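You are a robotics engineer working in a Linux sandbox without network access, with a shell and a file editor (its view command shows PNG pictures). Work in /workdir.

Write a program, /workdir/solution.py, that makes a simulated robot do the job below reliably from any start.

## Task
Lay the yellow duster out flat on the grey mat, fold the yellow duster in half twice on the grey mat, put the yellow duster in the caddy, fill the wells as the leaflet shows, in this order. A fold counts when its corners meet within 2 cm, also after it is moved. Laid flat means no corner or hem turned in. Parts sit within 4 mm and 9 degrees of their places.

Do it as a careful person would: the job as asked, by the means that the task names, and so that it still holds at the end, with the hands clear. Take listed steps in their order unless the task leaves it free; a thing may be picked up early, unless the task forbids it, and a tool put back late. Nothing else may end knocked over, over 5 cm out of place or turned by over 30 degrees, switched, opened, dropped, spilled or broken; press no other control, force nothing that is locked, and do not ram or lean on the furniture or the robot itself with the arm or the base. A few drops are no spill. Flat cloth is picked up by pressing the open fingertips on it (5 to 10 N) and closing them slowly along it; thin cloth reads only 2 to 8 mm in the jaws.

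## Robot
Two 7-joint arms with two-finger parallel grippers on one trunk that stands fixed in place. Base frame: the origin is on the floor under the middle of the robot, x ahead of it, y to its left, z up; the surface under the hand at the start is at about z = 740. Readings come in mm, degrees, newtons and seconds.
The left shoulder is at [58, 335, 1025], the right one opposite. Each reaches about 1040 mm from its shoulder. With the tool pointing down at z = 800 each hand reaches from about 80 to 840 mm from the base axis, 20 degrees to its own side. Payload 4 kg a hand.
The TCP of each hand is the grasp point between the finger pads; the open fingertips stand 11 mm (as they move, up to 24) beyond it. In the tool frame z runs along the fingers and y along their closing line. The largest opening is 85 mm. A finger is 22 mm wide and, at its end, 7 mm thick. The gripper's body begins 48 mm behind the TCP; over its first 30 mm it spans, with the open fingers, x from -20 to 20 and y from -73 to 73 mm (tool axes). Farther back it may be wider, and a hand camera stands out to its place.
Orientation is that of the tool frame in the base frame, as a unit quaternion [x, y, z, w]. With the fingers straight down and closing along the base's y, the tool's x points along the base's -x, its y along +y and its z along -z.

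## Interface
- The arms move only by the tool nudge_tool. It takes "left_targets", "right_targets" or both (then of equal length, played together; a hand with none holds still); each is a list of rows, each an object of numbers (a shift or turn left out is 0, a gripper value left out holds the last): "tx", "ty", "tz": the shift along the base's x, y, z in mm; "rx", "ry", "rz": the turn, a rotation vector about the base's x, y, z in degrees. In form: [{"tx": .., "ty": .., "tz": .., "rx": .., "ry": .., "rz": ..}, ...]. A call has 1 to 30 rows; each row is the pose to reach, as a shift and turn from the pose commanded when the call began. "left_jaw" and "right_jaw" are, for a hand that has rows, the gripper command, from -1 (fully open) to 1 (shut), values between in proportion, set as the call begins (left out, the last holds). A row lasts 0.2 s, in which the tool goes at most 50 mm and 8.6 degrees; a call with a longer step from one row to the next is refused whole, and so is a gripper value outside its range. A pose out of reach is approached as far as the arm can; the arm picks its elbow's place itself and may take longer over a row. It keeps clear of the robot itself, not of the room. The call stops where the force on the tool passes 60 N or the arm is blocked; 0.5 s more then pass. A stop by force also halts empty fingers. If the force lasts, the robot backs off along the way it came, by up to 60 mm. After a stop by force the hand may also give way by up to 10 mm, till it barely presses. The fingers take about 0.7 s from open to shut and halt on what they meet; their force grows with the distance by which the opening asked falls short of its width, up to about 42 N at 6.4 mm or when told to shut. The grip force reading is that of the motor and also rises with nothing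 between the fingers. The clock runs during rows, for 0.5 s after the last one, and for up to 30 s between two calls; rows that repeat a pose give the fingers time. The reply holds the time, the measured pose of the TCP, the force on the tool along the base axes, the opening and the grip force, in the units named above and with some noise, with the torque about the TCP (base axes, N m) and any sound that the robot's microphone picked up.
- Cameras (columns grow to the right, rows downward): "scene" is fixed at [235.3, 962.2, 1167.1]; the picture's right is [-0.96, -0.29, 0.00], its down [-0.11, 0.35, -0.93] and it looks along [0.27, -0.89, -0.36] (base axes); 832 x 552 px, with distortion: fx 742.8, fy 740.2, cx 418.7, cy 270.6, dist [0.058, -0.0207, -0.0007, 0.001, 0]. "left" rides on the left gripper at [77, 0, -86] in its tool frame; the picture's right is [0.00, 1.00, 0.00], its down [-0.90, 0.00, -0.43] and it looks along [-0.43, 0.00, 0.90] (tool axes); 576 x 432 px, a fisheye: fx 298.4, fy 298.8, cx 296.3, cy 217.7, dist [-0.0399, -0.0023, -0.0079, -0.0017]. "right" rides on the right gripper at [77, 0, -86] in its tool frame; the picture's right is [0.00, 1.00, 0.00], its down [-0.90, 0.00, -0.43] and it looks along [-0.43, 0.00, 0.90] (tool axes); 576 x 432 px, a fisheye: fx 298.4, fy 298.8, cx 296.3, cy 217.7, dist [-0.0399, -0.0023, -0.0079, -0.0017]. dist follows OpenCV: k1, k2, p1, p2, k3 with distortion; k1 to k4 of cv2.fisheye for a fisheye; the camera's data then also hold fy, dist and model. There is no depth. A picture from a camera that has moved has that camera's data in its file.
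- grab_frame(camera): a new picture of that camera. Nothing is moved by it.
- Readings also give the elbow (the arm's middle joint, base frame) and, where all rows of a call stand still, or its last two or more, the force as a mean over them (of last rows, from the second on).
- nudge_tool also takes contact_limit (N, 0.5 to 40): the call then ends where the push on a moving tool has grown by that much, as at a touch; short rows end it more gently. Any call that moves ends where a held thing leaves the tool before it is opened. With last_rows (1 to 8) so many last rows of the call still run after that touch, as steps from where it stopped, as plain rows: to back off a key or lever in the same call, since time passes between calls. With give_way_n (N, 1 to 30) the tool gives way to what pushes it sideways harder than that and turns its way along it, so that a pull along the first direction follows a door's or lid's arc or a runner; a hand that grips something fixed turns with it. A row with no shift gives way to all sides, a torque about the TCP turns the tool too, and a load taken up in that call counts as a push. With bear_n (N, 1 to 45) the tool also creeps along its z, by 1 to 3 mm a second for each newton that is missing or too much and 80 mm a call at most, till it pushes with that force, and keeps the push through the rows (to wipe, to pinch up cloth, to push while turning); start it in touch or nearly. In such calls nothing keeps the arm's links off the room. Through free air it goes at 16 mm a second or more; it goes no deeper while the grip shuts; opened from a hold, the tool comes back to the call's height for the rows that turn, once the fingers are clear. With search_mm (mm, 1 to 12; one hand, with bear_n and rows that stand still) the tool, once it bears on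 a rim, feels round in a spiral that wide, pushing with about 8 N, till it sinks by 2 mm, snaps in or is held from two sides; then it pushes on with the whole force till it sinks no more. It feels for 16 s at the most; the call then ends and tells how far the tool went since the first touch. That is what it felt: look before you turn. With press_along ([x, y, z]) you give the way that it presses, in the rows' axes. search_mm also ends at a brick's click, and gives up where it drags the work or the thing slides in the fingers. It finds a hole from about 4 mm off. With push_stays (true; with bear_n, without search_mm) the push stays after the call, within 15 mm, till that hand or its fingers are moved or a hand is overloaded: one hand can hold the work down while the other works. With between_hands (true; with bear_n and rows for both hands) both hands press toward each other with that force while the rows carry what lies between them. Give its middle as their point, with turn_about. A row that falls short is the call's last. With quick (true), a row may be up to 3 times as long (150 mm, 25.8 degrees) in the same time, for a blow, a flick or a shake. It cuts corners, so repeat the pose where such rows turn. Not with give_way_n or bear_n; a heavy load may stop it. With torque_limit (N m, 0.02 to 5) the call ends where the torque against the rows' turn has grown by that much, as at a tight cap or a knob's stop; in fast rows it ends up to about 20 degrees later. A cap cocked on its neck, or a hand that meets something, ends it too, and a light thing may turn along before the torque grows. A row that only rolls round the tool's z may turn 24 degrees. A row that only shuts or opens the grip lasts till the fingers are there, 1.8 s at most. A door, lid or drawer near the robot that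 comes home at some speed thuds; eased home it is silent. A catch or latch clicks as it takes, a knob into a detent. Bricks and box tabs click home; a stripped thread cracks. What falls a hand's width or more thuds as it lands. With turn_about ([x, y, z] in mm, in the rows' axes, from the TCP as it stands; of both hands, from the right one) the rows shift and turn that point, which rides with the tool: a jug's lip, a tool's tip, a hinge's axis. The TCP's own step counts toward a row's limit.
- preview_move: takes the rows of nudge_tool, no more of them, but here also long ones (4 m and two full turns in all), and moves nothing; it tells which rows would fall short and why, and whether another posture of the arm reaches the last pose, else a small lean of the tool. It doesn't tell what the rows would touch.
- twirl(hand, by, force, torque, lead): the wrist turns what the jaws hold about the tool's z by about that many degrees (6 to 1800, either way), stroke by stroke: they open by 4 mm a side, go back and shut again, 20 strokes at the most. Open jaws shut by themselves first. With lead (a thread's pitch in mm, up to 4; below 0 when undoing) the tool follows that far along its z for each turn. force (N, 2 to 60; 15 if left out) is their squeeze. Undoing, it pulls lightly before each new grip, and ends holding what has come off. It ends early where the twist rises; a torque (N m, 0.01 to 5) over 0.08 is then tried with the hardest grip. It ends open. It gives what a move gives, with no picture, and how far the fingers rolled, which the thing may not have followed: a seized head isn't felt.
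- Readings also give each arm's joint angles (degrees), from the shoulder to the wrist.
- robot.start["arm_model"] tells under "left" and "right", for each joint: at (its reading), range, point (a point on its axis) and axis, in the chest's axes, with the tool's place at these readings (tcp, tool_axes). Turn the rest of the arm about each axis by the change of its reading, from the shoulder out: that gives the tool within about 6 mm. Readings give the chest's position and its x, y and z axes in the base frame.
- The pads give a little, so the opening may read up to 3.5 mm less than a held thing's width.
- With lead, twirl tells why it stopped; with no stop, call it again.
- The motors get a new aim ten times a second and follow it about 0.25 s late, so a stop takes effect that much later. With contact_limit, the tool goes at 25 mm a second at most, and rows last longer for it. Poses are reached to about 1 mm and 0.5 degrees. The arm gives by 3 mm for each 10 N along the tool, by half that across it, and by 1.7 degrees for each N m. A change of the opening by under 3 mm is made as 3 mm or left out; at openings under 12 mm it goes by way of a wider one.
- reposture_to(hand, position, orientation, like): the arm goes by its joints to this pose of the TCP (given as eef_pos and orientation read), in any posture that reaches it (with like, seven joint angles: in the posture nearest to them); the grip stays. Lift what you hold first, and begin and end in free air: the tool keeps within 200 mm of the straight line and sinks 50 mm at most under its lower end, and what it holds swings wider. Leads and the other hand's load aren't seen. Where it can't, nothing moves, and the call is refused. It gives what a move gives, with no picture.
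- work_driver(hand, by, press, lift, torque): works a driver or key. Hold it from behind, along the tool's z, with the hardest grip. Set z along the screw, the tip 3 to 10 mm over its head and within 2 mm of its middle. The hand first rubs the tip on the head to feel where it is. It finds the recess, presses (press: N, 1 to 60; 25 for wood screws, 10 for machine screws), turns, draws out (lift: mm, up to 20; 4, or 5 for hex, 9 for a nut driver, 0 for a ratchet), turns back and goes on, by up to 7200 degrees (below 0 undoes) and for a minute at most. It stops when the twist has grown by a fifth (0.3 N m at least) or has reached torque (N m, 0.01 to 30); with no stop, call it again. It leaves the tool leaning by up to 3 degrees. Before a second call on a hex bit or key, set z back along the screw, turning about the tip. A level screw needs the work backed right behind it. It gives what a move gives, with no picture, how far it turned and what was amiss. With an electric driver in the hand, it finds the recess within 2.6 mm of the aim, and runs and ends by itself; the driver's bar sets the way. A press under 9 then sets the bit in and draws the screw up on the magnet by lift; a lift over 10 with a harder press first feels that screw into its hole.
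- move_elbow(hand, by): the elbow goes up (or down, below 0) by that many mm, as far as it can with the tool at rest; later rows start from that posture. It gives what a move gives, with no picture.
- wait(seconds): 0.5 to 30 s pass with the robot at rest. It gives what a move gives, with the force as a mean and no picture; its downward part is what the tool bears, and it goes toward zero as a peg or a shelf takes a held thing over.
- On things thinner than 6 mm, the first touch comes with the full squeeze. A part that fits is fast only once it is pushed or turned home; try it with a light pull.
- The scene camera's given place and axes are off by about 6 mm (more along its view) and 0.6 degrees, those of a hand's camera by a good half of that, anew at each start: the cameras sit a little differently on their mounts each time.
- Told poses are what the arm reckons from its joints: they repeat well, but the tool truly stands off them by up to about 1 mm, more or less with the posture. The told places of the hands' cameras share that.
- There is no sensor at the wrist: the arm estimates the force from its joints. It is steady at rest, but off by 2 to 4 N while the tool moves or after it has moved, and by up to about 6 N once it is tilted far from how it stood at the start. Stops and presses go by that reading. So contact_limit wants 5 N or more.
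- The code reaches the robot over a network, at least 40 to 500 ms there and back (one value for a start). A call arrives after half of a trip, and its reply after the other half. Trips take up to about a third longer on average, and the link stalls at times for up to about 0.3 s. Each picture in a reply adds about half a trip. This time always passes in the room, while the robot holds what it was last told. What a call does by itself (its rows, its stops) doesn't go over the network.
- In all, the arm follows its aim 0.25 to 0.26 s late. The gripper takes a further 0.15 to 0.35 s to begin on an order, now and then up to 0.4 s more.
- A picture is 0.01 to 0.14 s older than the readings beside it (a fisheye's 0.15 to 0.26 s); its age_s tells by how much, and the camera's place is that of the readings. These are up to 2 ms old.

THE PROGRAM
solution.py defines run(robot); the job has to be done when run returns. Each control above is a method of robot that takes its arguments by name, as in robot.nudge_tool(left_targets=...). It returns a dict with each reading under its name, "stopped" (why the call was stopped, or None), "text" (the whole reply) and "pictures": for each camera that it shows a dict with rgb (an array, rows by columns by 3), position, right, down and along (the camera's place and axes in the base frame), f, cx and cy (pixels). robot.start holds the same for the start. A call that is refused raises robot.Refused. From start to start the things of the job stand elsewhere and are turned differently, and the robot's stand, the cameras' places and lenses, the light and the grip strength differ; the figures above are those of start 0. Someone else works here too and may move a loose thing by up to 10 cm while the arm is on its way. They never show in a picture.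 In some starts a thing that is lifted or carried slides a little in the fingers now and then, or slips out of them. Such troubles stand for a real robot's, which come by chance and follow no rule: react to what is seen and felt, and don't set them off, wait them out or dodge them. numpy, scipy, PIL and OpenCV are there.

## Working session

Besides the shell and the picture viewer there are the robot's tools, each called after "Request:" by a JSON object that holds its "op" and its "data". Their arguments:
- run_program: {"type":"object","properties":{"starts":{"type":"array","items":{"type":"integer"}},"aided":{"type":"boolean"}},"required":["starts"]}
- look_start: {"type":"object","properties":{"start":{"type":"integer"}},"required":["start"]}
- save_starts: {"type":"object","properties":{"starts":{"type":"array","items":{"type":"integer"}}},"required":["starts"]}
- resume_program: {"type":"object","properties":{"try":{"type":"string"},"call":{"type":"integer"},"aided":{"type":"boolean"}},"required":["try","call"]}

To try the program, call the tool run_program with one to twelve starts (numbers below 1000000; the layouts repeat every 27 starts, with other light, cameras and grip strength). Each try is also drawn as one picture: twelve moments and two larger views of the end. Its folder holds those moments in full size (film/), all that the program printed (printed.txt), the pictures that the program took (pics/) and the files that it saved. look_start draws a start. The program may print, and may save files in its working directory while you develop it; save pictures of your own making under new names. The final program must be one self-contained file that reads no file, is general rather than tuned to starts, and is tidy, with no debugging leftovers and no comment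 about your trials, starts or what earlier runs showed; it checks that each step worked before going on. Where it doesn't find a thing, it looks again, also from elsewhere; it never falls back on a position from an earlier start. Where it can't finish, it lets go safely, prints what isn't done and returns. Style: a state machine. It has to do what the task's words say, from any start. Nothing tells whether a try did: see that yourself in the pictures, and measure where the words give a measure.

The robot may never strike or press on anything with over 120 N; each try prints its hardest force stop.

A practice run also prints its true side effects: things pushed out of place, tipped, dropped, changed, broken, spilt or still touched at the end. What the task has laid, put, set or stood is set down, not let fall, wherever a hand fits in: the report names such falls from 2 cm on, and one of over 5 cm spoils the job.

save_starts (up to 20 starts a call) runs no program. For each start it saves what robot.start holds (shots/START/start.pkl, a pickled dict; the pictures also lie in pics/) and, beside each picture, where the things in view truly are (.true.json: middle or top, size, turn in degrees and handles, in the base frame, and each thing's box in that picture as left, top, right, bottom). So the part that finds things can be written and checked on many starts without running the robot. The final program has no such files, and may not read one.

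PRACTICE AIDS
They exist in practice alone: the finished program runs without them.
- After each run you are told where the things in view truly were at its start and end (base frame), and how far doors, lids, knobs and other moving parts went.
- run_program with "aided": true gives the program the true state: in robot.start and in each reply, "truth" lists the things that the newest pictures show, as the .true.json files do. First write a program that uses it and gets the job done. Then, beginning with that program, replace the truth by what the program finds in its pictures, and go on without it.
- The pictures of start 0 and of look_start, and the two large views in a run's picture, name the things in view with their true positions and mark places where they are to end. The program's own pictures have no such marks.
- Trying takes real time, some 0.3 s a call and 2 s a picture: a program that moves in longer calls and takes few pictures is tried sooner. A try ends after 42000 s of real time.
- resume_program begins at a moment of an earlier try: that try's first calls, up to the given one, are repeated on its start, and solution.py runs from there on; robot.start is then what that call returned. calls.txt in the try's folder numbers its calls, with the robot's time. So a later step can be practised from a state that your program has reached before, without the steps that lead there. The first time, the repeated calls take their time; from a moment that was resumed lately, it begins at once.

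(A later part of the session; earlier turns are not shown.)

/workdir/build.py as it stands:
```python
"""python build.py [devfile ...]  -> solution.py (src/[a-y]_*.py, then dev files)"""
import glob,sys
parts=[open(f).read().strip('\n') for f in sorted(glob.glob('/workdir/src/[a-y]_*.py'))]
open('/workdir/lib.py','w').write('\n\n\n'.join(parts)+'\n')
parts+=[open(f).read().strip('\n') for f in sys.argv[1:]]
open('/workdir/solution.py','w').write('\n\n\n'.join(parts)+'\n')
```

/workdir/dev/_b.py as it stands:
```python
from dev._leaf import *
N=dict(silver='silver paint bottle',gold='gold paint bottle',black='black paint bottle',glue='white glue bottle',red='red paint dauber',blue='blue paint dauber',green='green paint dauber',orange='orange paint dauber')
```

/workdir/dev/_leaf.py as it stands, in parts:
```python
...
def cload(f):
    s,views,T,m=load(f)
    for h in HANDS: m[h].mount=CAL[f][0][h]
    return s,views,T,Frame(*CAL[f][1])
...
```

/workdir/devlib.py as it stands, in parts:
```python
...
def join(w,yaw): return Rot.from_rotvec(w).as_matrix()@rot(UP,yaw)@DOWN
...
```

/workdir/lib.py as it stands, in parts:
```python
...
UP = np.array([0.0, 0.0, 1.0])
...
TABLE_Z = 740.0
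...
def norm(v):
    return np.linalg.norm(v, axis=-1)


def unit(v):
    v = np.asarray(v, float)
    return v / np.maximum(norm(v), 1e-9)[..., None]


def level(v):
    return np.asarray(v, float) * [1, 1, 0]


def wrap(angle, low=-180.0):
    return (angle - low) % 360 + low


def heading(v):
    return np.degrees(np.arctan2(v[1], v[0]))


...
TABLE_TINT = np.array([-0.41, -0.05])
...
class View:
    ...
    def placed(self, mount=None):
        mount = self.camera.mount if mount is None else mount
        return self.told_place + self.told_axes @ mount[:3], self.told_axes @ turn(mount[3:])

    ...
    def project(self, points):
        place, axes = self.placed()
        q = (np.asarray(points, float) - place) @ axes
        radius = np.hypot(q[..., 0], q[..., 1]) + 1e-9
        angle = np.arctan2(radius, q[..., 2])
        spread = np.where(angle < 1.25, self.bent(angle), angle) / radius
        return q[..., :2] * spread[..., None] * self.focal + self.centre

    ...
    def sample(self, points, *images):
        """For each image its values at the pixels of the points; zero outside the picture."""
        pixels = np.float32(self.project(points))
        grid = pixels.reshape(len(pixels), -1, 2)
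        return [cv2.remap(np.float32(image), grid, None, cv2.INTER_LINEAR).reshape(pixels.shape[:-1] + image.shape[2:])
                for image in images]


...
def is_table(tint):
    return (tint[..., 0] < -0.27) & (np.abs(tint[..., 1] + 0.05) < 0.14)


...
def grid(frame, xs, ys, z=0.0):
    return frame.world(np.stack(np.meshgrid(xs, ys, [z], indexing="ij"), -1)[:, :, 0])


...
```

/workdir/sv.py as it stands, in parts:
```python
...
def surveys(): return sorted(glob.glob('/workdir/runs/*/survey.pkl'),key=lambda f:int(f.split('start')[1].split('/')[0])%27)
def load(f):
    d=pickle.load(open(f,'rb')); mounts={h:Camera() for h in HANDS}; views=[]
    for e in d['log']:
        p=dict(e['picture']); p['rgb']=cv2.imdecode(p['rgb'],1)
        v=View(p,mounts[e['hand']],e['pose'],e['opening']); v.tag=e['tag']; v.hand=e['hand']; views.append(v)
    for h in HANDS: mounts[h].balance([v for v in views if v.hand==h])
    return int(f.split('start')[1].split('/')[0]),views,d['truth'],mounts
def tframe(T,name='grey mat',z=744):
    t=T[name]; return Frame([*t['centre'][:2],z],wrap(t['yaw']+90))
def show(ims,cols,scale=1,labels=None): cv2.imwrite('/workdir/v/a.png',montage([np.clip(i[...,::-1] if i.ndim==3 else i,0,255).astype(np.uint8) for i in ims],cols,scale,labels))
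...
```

```bash
cd /workdir; cat > src/e_search.py <<'E'
# ---------------------------------------------------------------- fitting models to views

CHANCE = np.random.default_rng(0)


def ramp(value, low, high):
    return np.clip((value - low) / (high - low), 0, 1)


def hue_likeness(tint, typical):
    """How much a tint is the typical one, which light may have made paler."""
    hue = np.degrees(np.arctan2(tint[..., 1], tint[..., 0]))
    return np.exp(-(wrap(hue - heading(typical)) / 13) ** 2) * ramp(norm(tint) / norm(typical), 0.35, 0.65)


def grey_likeness(tint, typical, spread):
    return np.exp(-(norm(tint - np.float32(typical)) / spread) ** 2)


COLOURS = {
    "red": lambda tint, light: hue_likeness(tint, (0.76, 0.05)),
    "blue": lambda tint, light: hue_likeness(tint, (-0.30, 0.48)),
    "green": lambda tint, light: hue_likeness(tint, (-0.50, -0.34)),
    "orange": lambda tint, light: hue_likeness(tint, (0.44, -0.44)),
    "gold": lambda tint, light: hue_likeness(tint, (0.16, -0.50)),
    "wood": lambda tint, light: grey_likeness(tint, (0.13, -0.18), 0.14),
    "table": lambda tint, light: grey_likeness(tint, TABLE_TINT, 0.15),
    "black": lambda tint, light: grey_likeness(tint, (-0.02, 0.07), 0.2) * ramp(light, -0.05, -0.35),
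    "silver": lambda tint, light: grey_likeness(tint, (-0.03, 0.09), 0.09) * ramp(light, -0.35, -0.05) * ramp(light, 0.8, 0.3),
    "white": lambda tint, light: grey_likeness(tint, (0.0, 0.02), 0.13) * ramp(light, -0.2, 0.2),
}


class Evidence:
    """What a view says about points: their colour, and whether an edge runs through them."""

    def __init__(self, view):
        self.view, self.place, self.maps = view, view.placed()[0], {}
        table = is_table(view.tint) & view.clear
        brightness = np.median(view.rgb[table if table.sum() > 2000 else view.clear, 1]) + 8
        self.light = np.log((cv2.blur(view.rgb.mean(2), (3, 3)) + 8) / brightness)
        self.image = np.dstack([cv2.GaussianBlur(view.rgb, (0, 0), 0.7) / brightness, view.clear]).astype(np.float32)

    def colour(self, name, points):
        """The likeness to the colour, and whether the points are in clear sight."""
        if name not in self.maps:
            self.maps[name] = np.dstack([COLOURS[name](self.view.tint, self.light), self.view.clear]).astype(np.float32)
        values = self.view.sample(points, self.maps[name])[0]
        return values[..., 0], values[..., 1] > 0.99

    def edge(self, points, ways, width):
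        """The contrast across lines through the points, from 0 to 1, and whether they are in clear sight."""
        across = unit(np.cross(ways, points - self.place)) * (width + norm(points - self.place)[..., None] / 400)
        first, second = (self.view.sample(points + sign * across, self.image)[0] for sign in (1, -1))
        contrast = norm(first[..., :3] - second[..., :3])
        return contrast / (contrast + 0.3), np.minimum(first[..., 3], second[..., 3]) > 0.99


def pooled(findings):
    """The mean of values over their points in clear sight, in all views; lower where few are."""
    values, clear = (np.concatenate(part, axis=-1) for part in zip(*findings))
    return (values * clear).sum(-1) / (clear.sum(-1) + 0.1 * clear.shape[-1])


def climb(score, guesses, spread, settle=lambda guesses: guesses, scales=(4, 3, 2, 1.5, 1, 0.7, 0.5, 0.3), tries=40):
    """Improve each guess by random steps that shrink. Returns the best one and its score.

    The score takes rows of guesses and the width, in mm, over which edges are to be felt.
    """
    for scale in scales:
        steps = CHANCE.normal(size=(len(guesses), tries, len(spread))) * spread * scale
        steps *= CHANCE.uniform(0.2, 1, (len(guesses), tries, 1)) * (np.arange(tries) > 0)[:, None]
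        trials = settle((guesses[:, None] + steps).reshape(-1, len(spread)))
        scores = score(trials, scale / 2).reshape(len(guesses), tries)
        order = np.argsort(-scores.max(1))[:max(2 * len(guesses) // 3, 1)]
        guesses = trials.reshape(len(guesses), tries, -1)[order, scores.argmax(1)[order]]
    return guesses[0], scores.max()


def distinct(guesses, scores, count, spread):
    """The best guesses that differ from each other by the spread."""
    chosen = []
    while len(chosen) < count and scores.max() > -1:
        chosen.append(guesses[scores.argmax()])
        scores = np.where(norm((guesses - chosen[-1]) / spread) < 1, -1, scores)
    return np.array(chosen)
E
cat > src/g_bottles.py <<'E'
# ---------------------------------------------------------------- seeing the bottles

BOARD_Z = TABLE_Z + 6


@dataclass(frozen=True)
class Kind:
    """A bottle's colours, its radius, and the heights of its shoulder, its neck, its cap's rim and its top."""
    name: str
    colour: str
    cap: str
    radius: float
    shoulder: float
    neck: float
    rim: float
    height: float


PAINT, GLUE, DAUBER = (15.0, 56, 62, 74, 74), (17.0, 56, 62, 74, 92), (11.0, 46, 46, 56, 60)
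CAP_RADIUS = 9.8
KINDS = [Kind("silver paint", "silver", "white", *PAINT), Kind("gold paint", "gold", "white", *PAINT),
         Kind("black paint", "black", "white", *PAINT), Kind("glue", "white", "orange", *GLUE),
         *(Kind(colour + " dauber", colour, "white", *DAUBER) for colour in ("red", "blue", "green", "orange"))]
MIDDLE = 28.0
BOTTLE_SPREAD = np.array([1, 1, 0.6, 0.03, 0.03, 0.03])


def bottle_score(kind, views, guesses, width):
    """How well the views show such a bottle. A guess is the point MIDDLE above its foot, and its axis."""
    outline = [(h, kind.radius, 0) for h in np.linspace(3, kind.shoulder - 3, 6)]
    outline += [(h, CAP_RADIUS, 0) for h in (kind.neck + 4, kind.rim - 2)]
    outline += [(h, r, arc) for h, r, arcs in ((0, kind.radius, (0.3, 0.6, 0.9)), (kind.rim, CAP_RADIUS, (-0.4, -0.8)),
                                               (kind.neck, CAP_RADIUS, (0.5, 0.85)), (kind.shoulder, kind.radius, (-0.25,))) for arc in arcs]
    body = list(itertools.product((5, 14, 24, kind.shoulder - 4), [kind.radius], (0.45, 0.8)))
    cap = list(itertools.product((kind.neck + 5, kind.rim - 2), [CAP_RADIUS], (0.7,)))
    heights, radii, arcs = np.repeat(outline + body + cap, 2, 0).T
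    sides = np.resize([1, -1], len(arcs))
    first_body, first_cap = 2 * len(outline), 2 * len(outline + body)
    middles, axes = guesses[:, None, :3], guesses[:, None, 3:]
    spine = middles + axes * (heights - MIDDLE)[:, None]
    edges, bodies, caps = [], [], []
    for view in views:
        sight = view.place - middles
        across = np.cross(axes, sight)
        grazing = np.arcsin(np.minimum(radii / np.maximum(norm(across), 1), 0.9))
        from_below = ((view.place - spine) * axes).sum(-1) < 0
        facing = np.sign(arcs) * np.where(from_below & np.isin(heights, (0, kind.rim)), -1, 1)
        angles = (grazing + np.abs(arcs) * (facing * np.pi / 2 - grazing))[..., None]
        across, front = unit(across) * sides[:, None], np.cross(unit(across), axes)
        points = spine + radii[:, None] * (np.cos(angles) * across + np.sin(angles) * front)
        ways = np.where(arcs[:, None] == 0, axes, np.cos(angles) * front - np.sin(angles) * across)
        edges.append(view.edge(points[:, :first_body], ways[:, :first_body], width))
        bodies.append(view.colour(kind.colour, points[:, first_body:first_cap]))
        caps.append(view.colour(kind.cap, points[:, first_cap:]))
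    return pooled(edges) * np.sqrt(pooled(bodies) * (0.1 + 0.9 * pooled(caps)))


def at_rest(kind, guesses):
    """The guesses, changed so that they stand, lean or lie on the table or on something flat on it."""
    tilt = np.degrees(np.arccos(unit(guesses[:, 3:])[:, 2]))
    tilt = np.radians(np.where(tilt < 8, 0, np.where(tilt > 86, 90, tilt)))
    axes = unit(level(guesses[:, 3:])) * np.sin(tilt)[:, None] + UP * np.cos(tilt)[:, None]
    above = MIDDLE * np.cos(tilt) + kind.radius * np.sin(tilt)
    return np.c_[guesses[:, :2], np.clip(guesses[:, 2], TABLE_Z + above, BOARD_Z + above), axes]


def find_bottle(kind, views, places, taken=()):
    """Search the places for the bottle, away from the points that others take up. Returns a guess and its score."""
    def score(guesses, width):
        gaps = [norm(guesses[:, :3] - point) for point in taken]
        return bottle_score(kind, views, guesses, width) * (np.min(gaps, axis=0, initial=99) > 18)

    likeness = pooled([view.colour(kind.colour, places[..., None, :]) for view in views])
    cells = places.reshape(-1, 3)
    blobs = cv2.blur(likeness, (3, 3)) - 0.7 * cv2.blur(likeness, (13, 13))
    weights = np.maximum(blobs, 0).ravel() ** 3 + 1e-9
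    seeds = cells[CHANCE.choice(len(cells), 4000, p=weights / weights.sum())] + CHANCE.normal(size=(4000, 3)) * 2
    rise = ramp(seeds[:, 2], TABLE_Z + kind.radius + 4, TABLE_Z + MIDDLE + 4) ** 2
    axes = unit(level(CHANCE.normal(size=(4000, 3)))) * np.sqrt(1 - rise[:, None] ** 2) + UP * rise[:, None]
    guesses = at_rest(kind, np.c_[seeds, axes])
    guesses = distinct(guesses, score(guesses, 2.5), 24, 10 * BOTTLE_SPREAD)
    return climb(score, guesses, BOTTLE_SPREAD * [1, 1, 1, 2, 2, 2], lambda guesses: at_rest(kind, guesses), (5, 4, 4, 3, 2, 2, 1, 1, 0.5, 0.3))
E
cat > dev/_bt.py <<'E'
from dev._b import *
import time,sys
KEY=dict(zip(KINDS,N.values()))
def draw(v,kind,g,col=(255,0,255)):
    im=v.im
    a=g[3:]; s=unit(np.cross(a,[.3,.5,.81])); t=np.cross(a,s); ph=np.linspace(0,2*np.pi,24)[:,None]
    for h,r in ((0,kind.radius),(kind.shoulder,kind.radius),(kind.rim,CAP_RADIUS)):
        P=g[:3]+a*(h-MIDDLE)+r*(np.cos(ph)*s+np.sin(ph)*t); cv2.polylines(im,[np.int32(v.project(P)*16)],True,col,1,cv2.LINE_AA,4)
def err(kind,g,T):
    t=T[KEY[kind]]; c=g[:3]+g[3:]*(kind.height/2-MIDDLE); return c-t['centre'],np.degrees(np.arccos(g[5]))-t['tilt']
E
python build.py; python - <<'E'
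from dev._bt import *
fs=surveys()
for f in fs[:6]:
    s,views,T,mat=cload(f); C=tframe(T,'caddy',740)
    ev=[Evidence(v) for v in views if v.tag in('b1','b2','b3','b4','caddy')]
    places=np.stack([grid(C,np.arange(-240,300,5.),np.arange(90,420,5.),z) for z in (13,21,29,35)],2)
    t0=time.time(); taken=[]; out=[]
    for kind in KINDS[::-1]:
        g,sc=find_bottle(kind,ev,places,taken); taken+=[g[:3],g[:3]+g[3:]*20,g[:3]-g[3:]*15]
        e,dt=err(kind,g,T); out.append('%s %.2f %.1f/%.0f'%(kind.name[:3],sc,norm(e),dt))
    print(s%27,'%.1fs'%(time.time()-t0),' | '.join(out))
E
```

```text
0 8.7s ora 0.22 0.6/0 | gre 0.25 3.7/0 | blu 0.29 0.7/0 | red 0.26 0.7/0 | glu 0.31 0.3/0 | bla 0.49 0.6/0 | gol 0.32 0.9/0 | sil 0.30 0.6/0
1 8.2s ora 0.21 2.3/0 | gre 0.31 2.3/0 | blu 0.35 2.3/0 | red 0.41 2.6/2 | glu 0.34 2.6/0 | bla 0.38 1.6/0 | gol 0.39 2.1/0 | sil 0.31 2.7/0
2 6.7s ora 0.41 0.6/0 | gre 0.37 0.9/0 | blu 0.34 1.0/0 | red 0.45 1.5/0 | glu 0.46 0.6/0 | bla 0.47 0.7/0 | gol 0.43 0.6/0 | sil 0.32 2.3/0
3 7.0s ora 0.37 0.7/0 | gre 0.32 1.1/0 | blu 0.32 0.5/0 | red 0.40 0.8/0 | glu 0.35 0.5/0 | bla 0.38 0.6/0 | gol 0.42 1.0/0 | sil 0.36 0.8/0
4 7.0s ora 0.36 2.2/2 | gre 0.29 1.6/0 | blu 0.35 1.2/0 | red 0.36 1.3/1 | glu 0.39 1.0/0 | bla 0.39 1.5/0 | gol 0.39 1.3/0 | sil 0.32 1.8/0
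5 8.4s ora 0.34 0.7/0 | gre 0.29 0.7/0 | blu 0.27 1.2/0 | red 0.25 0.8/0 | glu 0.40 0.9/0 | bla 0.41 0.1/0 | gol 0.37 0.6/0 | sil 0.30 1.3/0
```

```bash
cd /workdir; cat > dev/_t_b.py <<'E'
from dev._bt import *
from multiprocessing import Pool
cv2.setNumThreads(1)
def one(f):
    s,views,T,mat=cload(f); C=tframe(T,'caddy',740)
    ev=[Evidence(v) for v in views if v.tag in('b1','b2','b3','b4','caddy')]
    places=np.stack([grid(C,np.arange(-240,300,5.),np.arange(90,420,5.),z) for z in (13,21,29,35)],2)
    t0=time.time(); taken=[]; out=[]; G={}
    for kind in KINDS[::-1]:
        g,sc=find_bottle(kind,ev,places,taken); taken+=[g[:3],g[:3]+g[3:]*20,g[:3]-g[3:]*15]; G[kind]=g,sc
    for kind in KINDS[::-1]:
        g,sc=G[kind]; f2=find_bottle(kind,ev,places,taken)[1]
        e,dt=err(kind,g,T); out.append('%s %.2f(%.2f) %s'%(kind.name[:3],sc,f2,'%.1f/%.0f'%(norm(e),dt) if norm(e)>2.5 or abs(dt)>2.5 else ''))
    return s%27,' | '.join(out),{k.name:v for k,v in G.items()}
if __name__=='__main__':
    R={}
    for s,l,G in Pool(2).imap(one,surveys()): print(s,l,flush=True); R[s]=G
    pickle.dump(R,open('/tmp/bottles.pkl','wb'))
E
OMP_NUM_THREADS=1 python -c "exec(open('dev/_t_b.py').read())"
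```

```text
0 ora 0.22(0.15)  | gre 0.25(0.12) 3.7/0 | blu 0.29(0.12)  | red 0.26(0.14)  | glu 0.31(0.17)  | bla 0.49(0.17)  | gol 0.32(0.14)  | sil 0.30(0.15) 
1 ora 0.21(0.16)  | gre 0.31(0.13)  | blu 0.35(0.16)  | red 0.41(0.18) 2.8/1 | glu 0.34(0.28) 2.6/0 | bla 0.38(0.15)  | gol 0.39(0.16)  | sil 0.21(0.16) 16.7/-7
2 ora 0.41(0.19)  | gre 0.37(0.20)  | blu 0.34(0.21)  | red 0.45(0.20)  | glu 0.46(0.26)  | bla 0.47(0.18)  | gol 0.43(0.18)  | sil 0.32(0.17) 
3 ora 0.37(0.14)  | gre 0.32(0.17)  | blu 0.32(0.17)  | red 0.40(0.18)  | glu 0.35(0.21)  | bla 0.38(0.13)  | gol 0.42(0.18)  | sil 0.36(0.18) 
4 ora 0.36(0.15)  | gre 0.29(0.15)  | blu 0.35(0.16)  | red 0.36(0.15)  | glu 0.39(0.24)  | bla 0.39(0.14)  | gol 0.39(0.13)  | sil 0.32(0.21) 
5 ora 0.34(0.16)  | gre 0.29(0.15)  | blu 0.27(0.12)  | red 0.25(0.19)  | glu 0.40(0.24)  | bla 0.41(0.22)  | gol 0.37(0.18)  | sil 0.30(0.15) 
6 ora 0.24(0.17) 1.3/8 | gre 0.33(0.18)  | blu 0.34(0.18)  | red 0.40(0.16)  | glu 0.39(0.24)  | bla 0.39(0.16)  | gol 0.40(0.17)  | sil 0.30(0.20) 
7 ora 0.30(0.14)  | gre 0.35(0.17)  | blu 0.32(0.16)  | red 0.35(0.16)  | glu 0.37(0.26)  | bla 0.34(0.14)  | gol 0.43(0.16)  | sil 0.37(0.18) 
8 ora 0.21(0.19)  | gre 0.42(0.15)  | blu 0.33(0.18)  | red 0.40(0.17)  | glu 0.37(0.21)  | bla 0.33(0.15)  | gol 0.45(0.16)  | sil 0.32(0.17) 
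9 ora 0.23(0.15) 2.7/8 | gre 0.34(0.12) 3.6/0 | blu 0.27(0.14)  | red 0.40(0.18)  | glu 0.39(0.20)  | bla 0.34(0.16)  | gol 0.40(0.16)  | sil 0.32(0.24) 
10 ora 0.28(0.13)  | gre 0.30(0.17)  | blu 0.29(0.13) 3.4/0 | red 0.33(0.18)  | glu 0.34(0.15)  | bla 0.48(0.18)  | gol 0.37(0.13)  | sil 0.30(0.17) 
11 ora 0.34(0.16)  | gre 0.35(0.15)  | blu 0.34(0.18)  | red 0.35(0.15) 3.4/0 | glu 0.41(0.13)  | bla 0.45(0.18)  | gol 0.38(0.15)  | sil 0.26(0.17) 
12 ora 0.20(0.14)  | gre 0.29(0.10)  | blu 0.26(0.15)  | red 0.30(0.16)  | glu 0.32(0.16)  | bla 0.43(0.14)  | gol 0.32(0.15)  | sil 0.32(0.16) 
13 ora 0.31(0.18)  | gre 0.35(0.17)  | blu 0.30(0.14)  | red 0.33(0.16)  | glu 0.40(0.28)  | bla 0.48(0.19)  | gol 0.43(0.16)  | sil 0.36(0.17) 
14 ora 0.28(0.14)  | gre 0.36(0.16)  | blu 0.34(0.20)  | red 0.45(0.21)  | glu 0.44(0.19)  | bla 0.33(0.16)  | gol 0.39(0.16)  | sil 0.32(0.18) 
15 ora 0.30(0.11)  | gre 0.28(0.16)  | blu 0.30(0.16)  | red 0.42(0.16)  | glu 0.31(0.21)  | bla 0.34(0.15)  | gol 0.39(0.17)  | sil 0.32(0.16) 
16 ora 0.31(0.14)  | gre 0.26(0.14) 3.0/0 | blu 0.26(0.09)  | red 0.31(0.16)  | glu 0.33(0.25)  | bla 0.40(0.15)  | gol 0.33(0.18)  | sil 0.29(0.14) 
17 ora 0.24(0.13) 1.5/8 | gre 0.25(0.17)  | blu 0.27(0.18)  | red 0.31(0.18)  | glu 0.42(0.20)  | bla 0.42(0.19)  | gol 0.37(0.16)  | sil 0.36(0.21) 
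18 ora 0.29(0.14) 2.9/0 | gre 0.36(0.17)  | blu 0.34(0.18)  | red 0.27(0.17)  | glu 0.37(0.30)  | bla 0.39(0.23)  | gol 0.40(0.16)  | sil 0.36(0.25) 
19 ora 0.36(0.17)  | gre 0.33(0.21)  | blu 0.31(0.20)  | red 0.35(0.19)  | glu 0.44(0.20)  | bla 0.46(0.17)  | gol 0.40(0.20)  | sil 0.30(0.15) 
20 ora 0.26(0.10)  | gre 0.31(0.12) 3.6/-2 | blu 0.28(0.17)  | red 0.26(0.15) 1.5/8 | glu 0.35(0.23)  | bla 0.46(0.24)  | gol 0.38(0.18)  | sil 0.23(0.21) 
21 ora 0.34(0.16)  | gre 0.33(0.17)  | blu 0.31(0.17)  | red 0.39(0.19)  | glu 0.39(0.20)  | bla 0.41(0.17)  | gol 0.36(0.17)  | sil 0.29(0.17) 
22 ora 0.27(0.14)  | gre 0.29(0.17)  | blu 0.25(0.11)  | red 0.29(0.15)  | glu 0.34(0.20)  | bla 0.29(0.11)  | gol 0.35(0.18)  | sil 0.29(0.13) 
23 ora 0.35(0.14) 3.0/0 | gre 0.35(0.20)  | blu 0.32(0.14)  | red 0.31(0.18)  | glu 0.37(0.22)  | bla 0.37(0.15)  | gol 0.40(0.14)  | sil 0.37(0.20) 
24 ora 0.24(0.15)  | gre 0.33(0.19)  | blu 0.32(0.14)  | red 0.35(0.12) 4.2/0 | glu 0.41(0.18)  | bla 0.47(0.16)  | gol 0.38(0.15)  | sil 0.33(0.22) 
25 ora 0.41(0.18)  | gre 0.38(0.17)  | blu 0.27(0.11) 2.7/0 | red 0.44(0.20)  | glu 0.42(0.23)  | bla 0.43(0.17)  | gol 0.45(0.17)  | sil 0.32(0.18) 
26 ora 0.23(0.14)  | gre 0.29(0.21)  | blu 0.33(0.16)  | red 0.28(0.14)  | glu 0.42(0.23)  | bla 0.48(0.21)  | gol 0.38(0.17)  | sil 0.34(0.16) 
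```

```bash
cd /workdir; sed -i 's/tilt < 8, 0/tilt < 20, 0/' src/g_bottles.py; python build.py; OMP_NUM_THREADS=1 python - <<'E'
from dev._bt import *
import lib
fs=surveys(); ims=[]; lab=[]
def crop(v,kind,g):
    v.im=np.ascontiguousarray(np.clip(v.rgb,0,255).astype(np.uint8)); p=v.project(g[:3])
    a=cv2.getRectSubPix(v.im,(90,90),tuple(map(float,p))); draw(v,kind,g); b=cv2.getRectSubPix(v.im,(90,90),tuple(map(float,p)))
    return cv2.resize(cv2.addWeighted(a,.5,b,.5,0),None,fx=2,fy=2,interpolation=cv2.INTER_CUBIC)
R=pickle.load(open('/tmp/bottles.pkl','rb'))
for k,i,false in ((0,7,0),(8,7,0),(12,7,0),(20,0,0),(1,0,0),(18,3,1),(18,0,1),(20,2,1),(9,0,1),(14,4,1),(26,6,1),(2,5,1)):
    s,views,T,mat=cload(fs[k]); C=tframe(T,'caddy',740); kind=KINDS[i]
    vs=[v for v in views if v.tag in('b1','b2','b3','b4','caddy')]; ev=[Evidence(v) for v in vs]
    g,sc=R[k][kind.name]
    if false:
        places=np.stack([grid(C,np.arange(-240,300,5.),np.arange(90,420,5.),z) for z in (13,21,29,35)],2)
        taken=[g[:3]+g[3:]*h for g,_ in R[k].values() for h in (0,20,-15)]
        g,sc=find_bottle(kind,ev,places,taken)
    for v in vs: ims.append(crop(v,kind,g)); lab.append('%d %s %s%.2f'%(k,kind.name[:3],'F' if false else '',sc))
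show(ims,10,1,lab)
E
```

```text
(no output)
```

View /workdir/v/a.png

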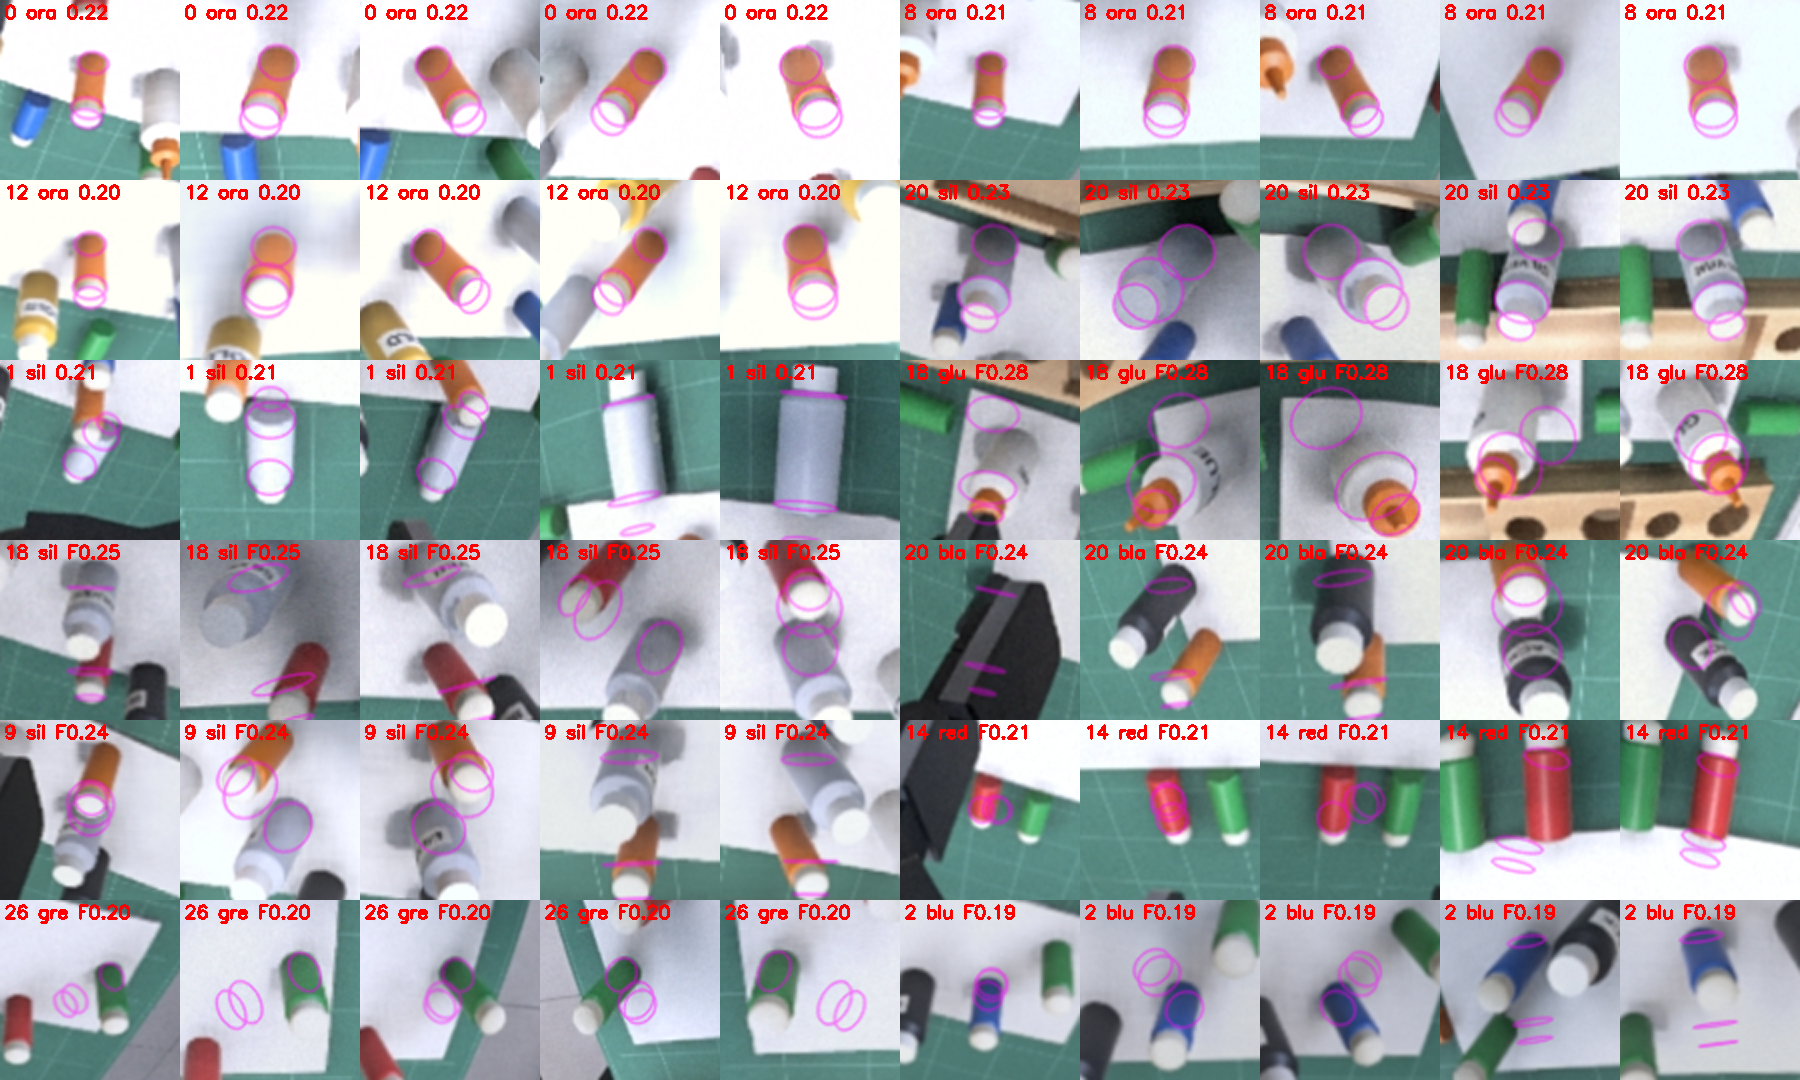

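```bash
cd /workdir; OMP_NUM_THREADS=1 python - <<'E'
from dev._bt import *
import lib,collections
fs=surveys(); R=pickle.load(open('/tmp/bottles.pkl','rb'))
rec=[]; _p=lib.pooled
def p(f): r=_p(f); rec.append(r); return r
lib.pooled=p
acc=collections.defaultdict(list); hue=collections.defaultdict(list)
for k,f in enumerate(fs):
    s,views,T,mat=cload(f); vs=[v for v in views if v.tag in('b1','b2','b3','b4','caddy')]; ev=[Evidence(v) for v in vs]
    for kind in KINDS:
        g,sc=R[k][kind.name]; rec.clear(); bottle_score(kind,ev,g[None],0.15); acc[kind.name,g[5]>.9].append([r[0] for r in rec])
        for v in vs:
            t,c=v.sample((g[:3]+g[3:]*np.array([-15,-5,5])[:,None]+unit(v.placed()[0]-g[:3])*8),v.tint,v.clear)
            if c.min()>.99: hue[kind.name,g[5]>.9]+=[(heading(x),norm(x)) for x in t]
for k,v in sorted(acc.items()): print('%-14s'%k[0],k[1],len(v),'edge',np.percentile(np.array(v)[:,0],[0,50]),'body',np.percentile(np.array(v)[:,1],[0,50]),'cap',np.percentile(np.array(v)[:,2],[0,50]),'hue',np.percentile(np.array(hue[k])[:,0],[10,50,90]).round(),'sat',np.percentile(np.array(hue[k])[:,1],[10,50,90]))
E
```

```text
black paint    False 5 edge [0.43 0.48] body [0.62 0.65] cap [0.69 0.8 ] hue [ 99. 104. 109.] sat [0.1  0.12 0.14]
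black paint    True 22 edge [0.51 0.56] body [0.48 0.7 ] cap [0.74 0.77] hue [ 79. 101. 132.] sat [0.04 0.08 0.14]
blue dauber    False 8 edge [0.45 0.48] body [0.35 0.5 ] cap [0.56 0.78] hue [121. 129. 135.] sat [0.53 0.63 0.8 ]
blue dauber    True 19 edge [0.43 0.51] body [0.48 0.58] cap [0.47 0.6 ] hue [115. 122. 128.] sat [0.26 0.58 0.7 ]
glue           False 7 edge [0.49 0.56] body [0.78 0.83] cap [0.38 0.64] hue [-78. 107. 139.] sat [0.01 0.03 0.06]
glue           True 20 edge [0.39 0.49] body [0.61 0.75] cap [0.75 0.82] hue [ 54.  97. 120.] sat [0.02 0.04 0.08]
gold paint     False 5 edge [0.52 0.54] body [0.57 0.79] cap [0.73 0.79] hue [-86. -75. -71.] sat [0.31 0.53 0.71]
gold paint     True 22 edge [0.45 0.53] body [0.51 0.63] cap [0.77 0.82] hue [-75. -72.  91.] sat [0.05 0.58 0.68]
green dauber   False 12 edge [0.39 0.44] body [0.6  0.78] cap [0.6  0.78] hue [-151. -148. -144.] sat [0.42 0.68 0.84]
green dauber   True 15 edge [0.37 0.51] body [0.57 0.64] cap [0.42 0.51] hue [-149. -147. -143.] sat [0.22 0.62 0.74]
orange dauber  False 10 edge [0.47 0.51] body [0.44 0.61] cap [0.71 0.8 ] hue [-57. -49. -39.] sat [0.32 0.57 0.8 ]
orange dauber  True 17 edge [0.41 0.49] body [0.35 0.47] cap [0.41 0.47] hue [-52. -45. -35.] sat [0.27 0.66 0.8 ]
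red dauber     False 12 edge [0.47 0.49] body [0.74 0.81] cap [0.62 0.82] hue [2. 5. 9.] sat [0.59 0.83 1.01]
red dauber     True 15 edge [0.42 0.51] body [0.52 0.66] cap [0.36 0.48] hue [-0.  3.  6.] sat [0.19 0.75 0.9 ]
silver paint   False 9 edge [0.37 0.51] body [0.42 0.48] cap [0.68 0.77] hue [102. 110. 140.] sat [0.01 0.1  0.15]
silver paint   True 18 edge [0.36 0.44] body [0.42 0.75] cap [0.73 0.79] hue [ 90. 106. 115.] sat [0.05 0.1  0.14]
```

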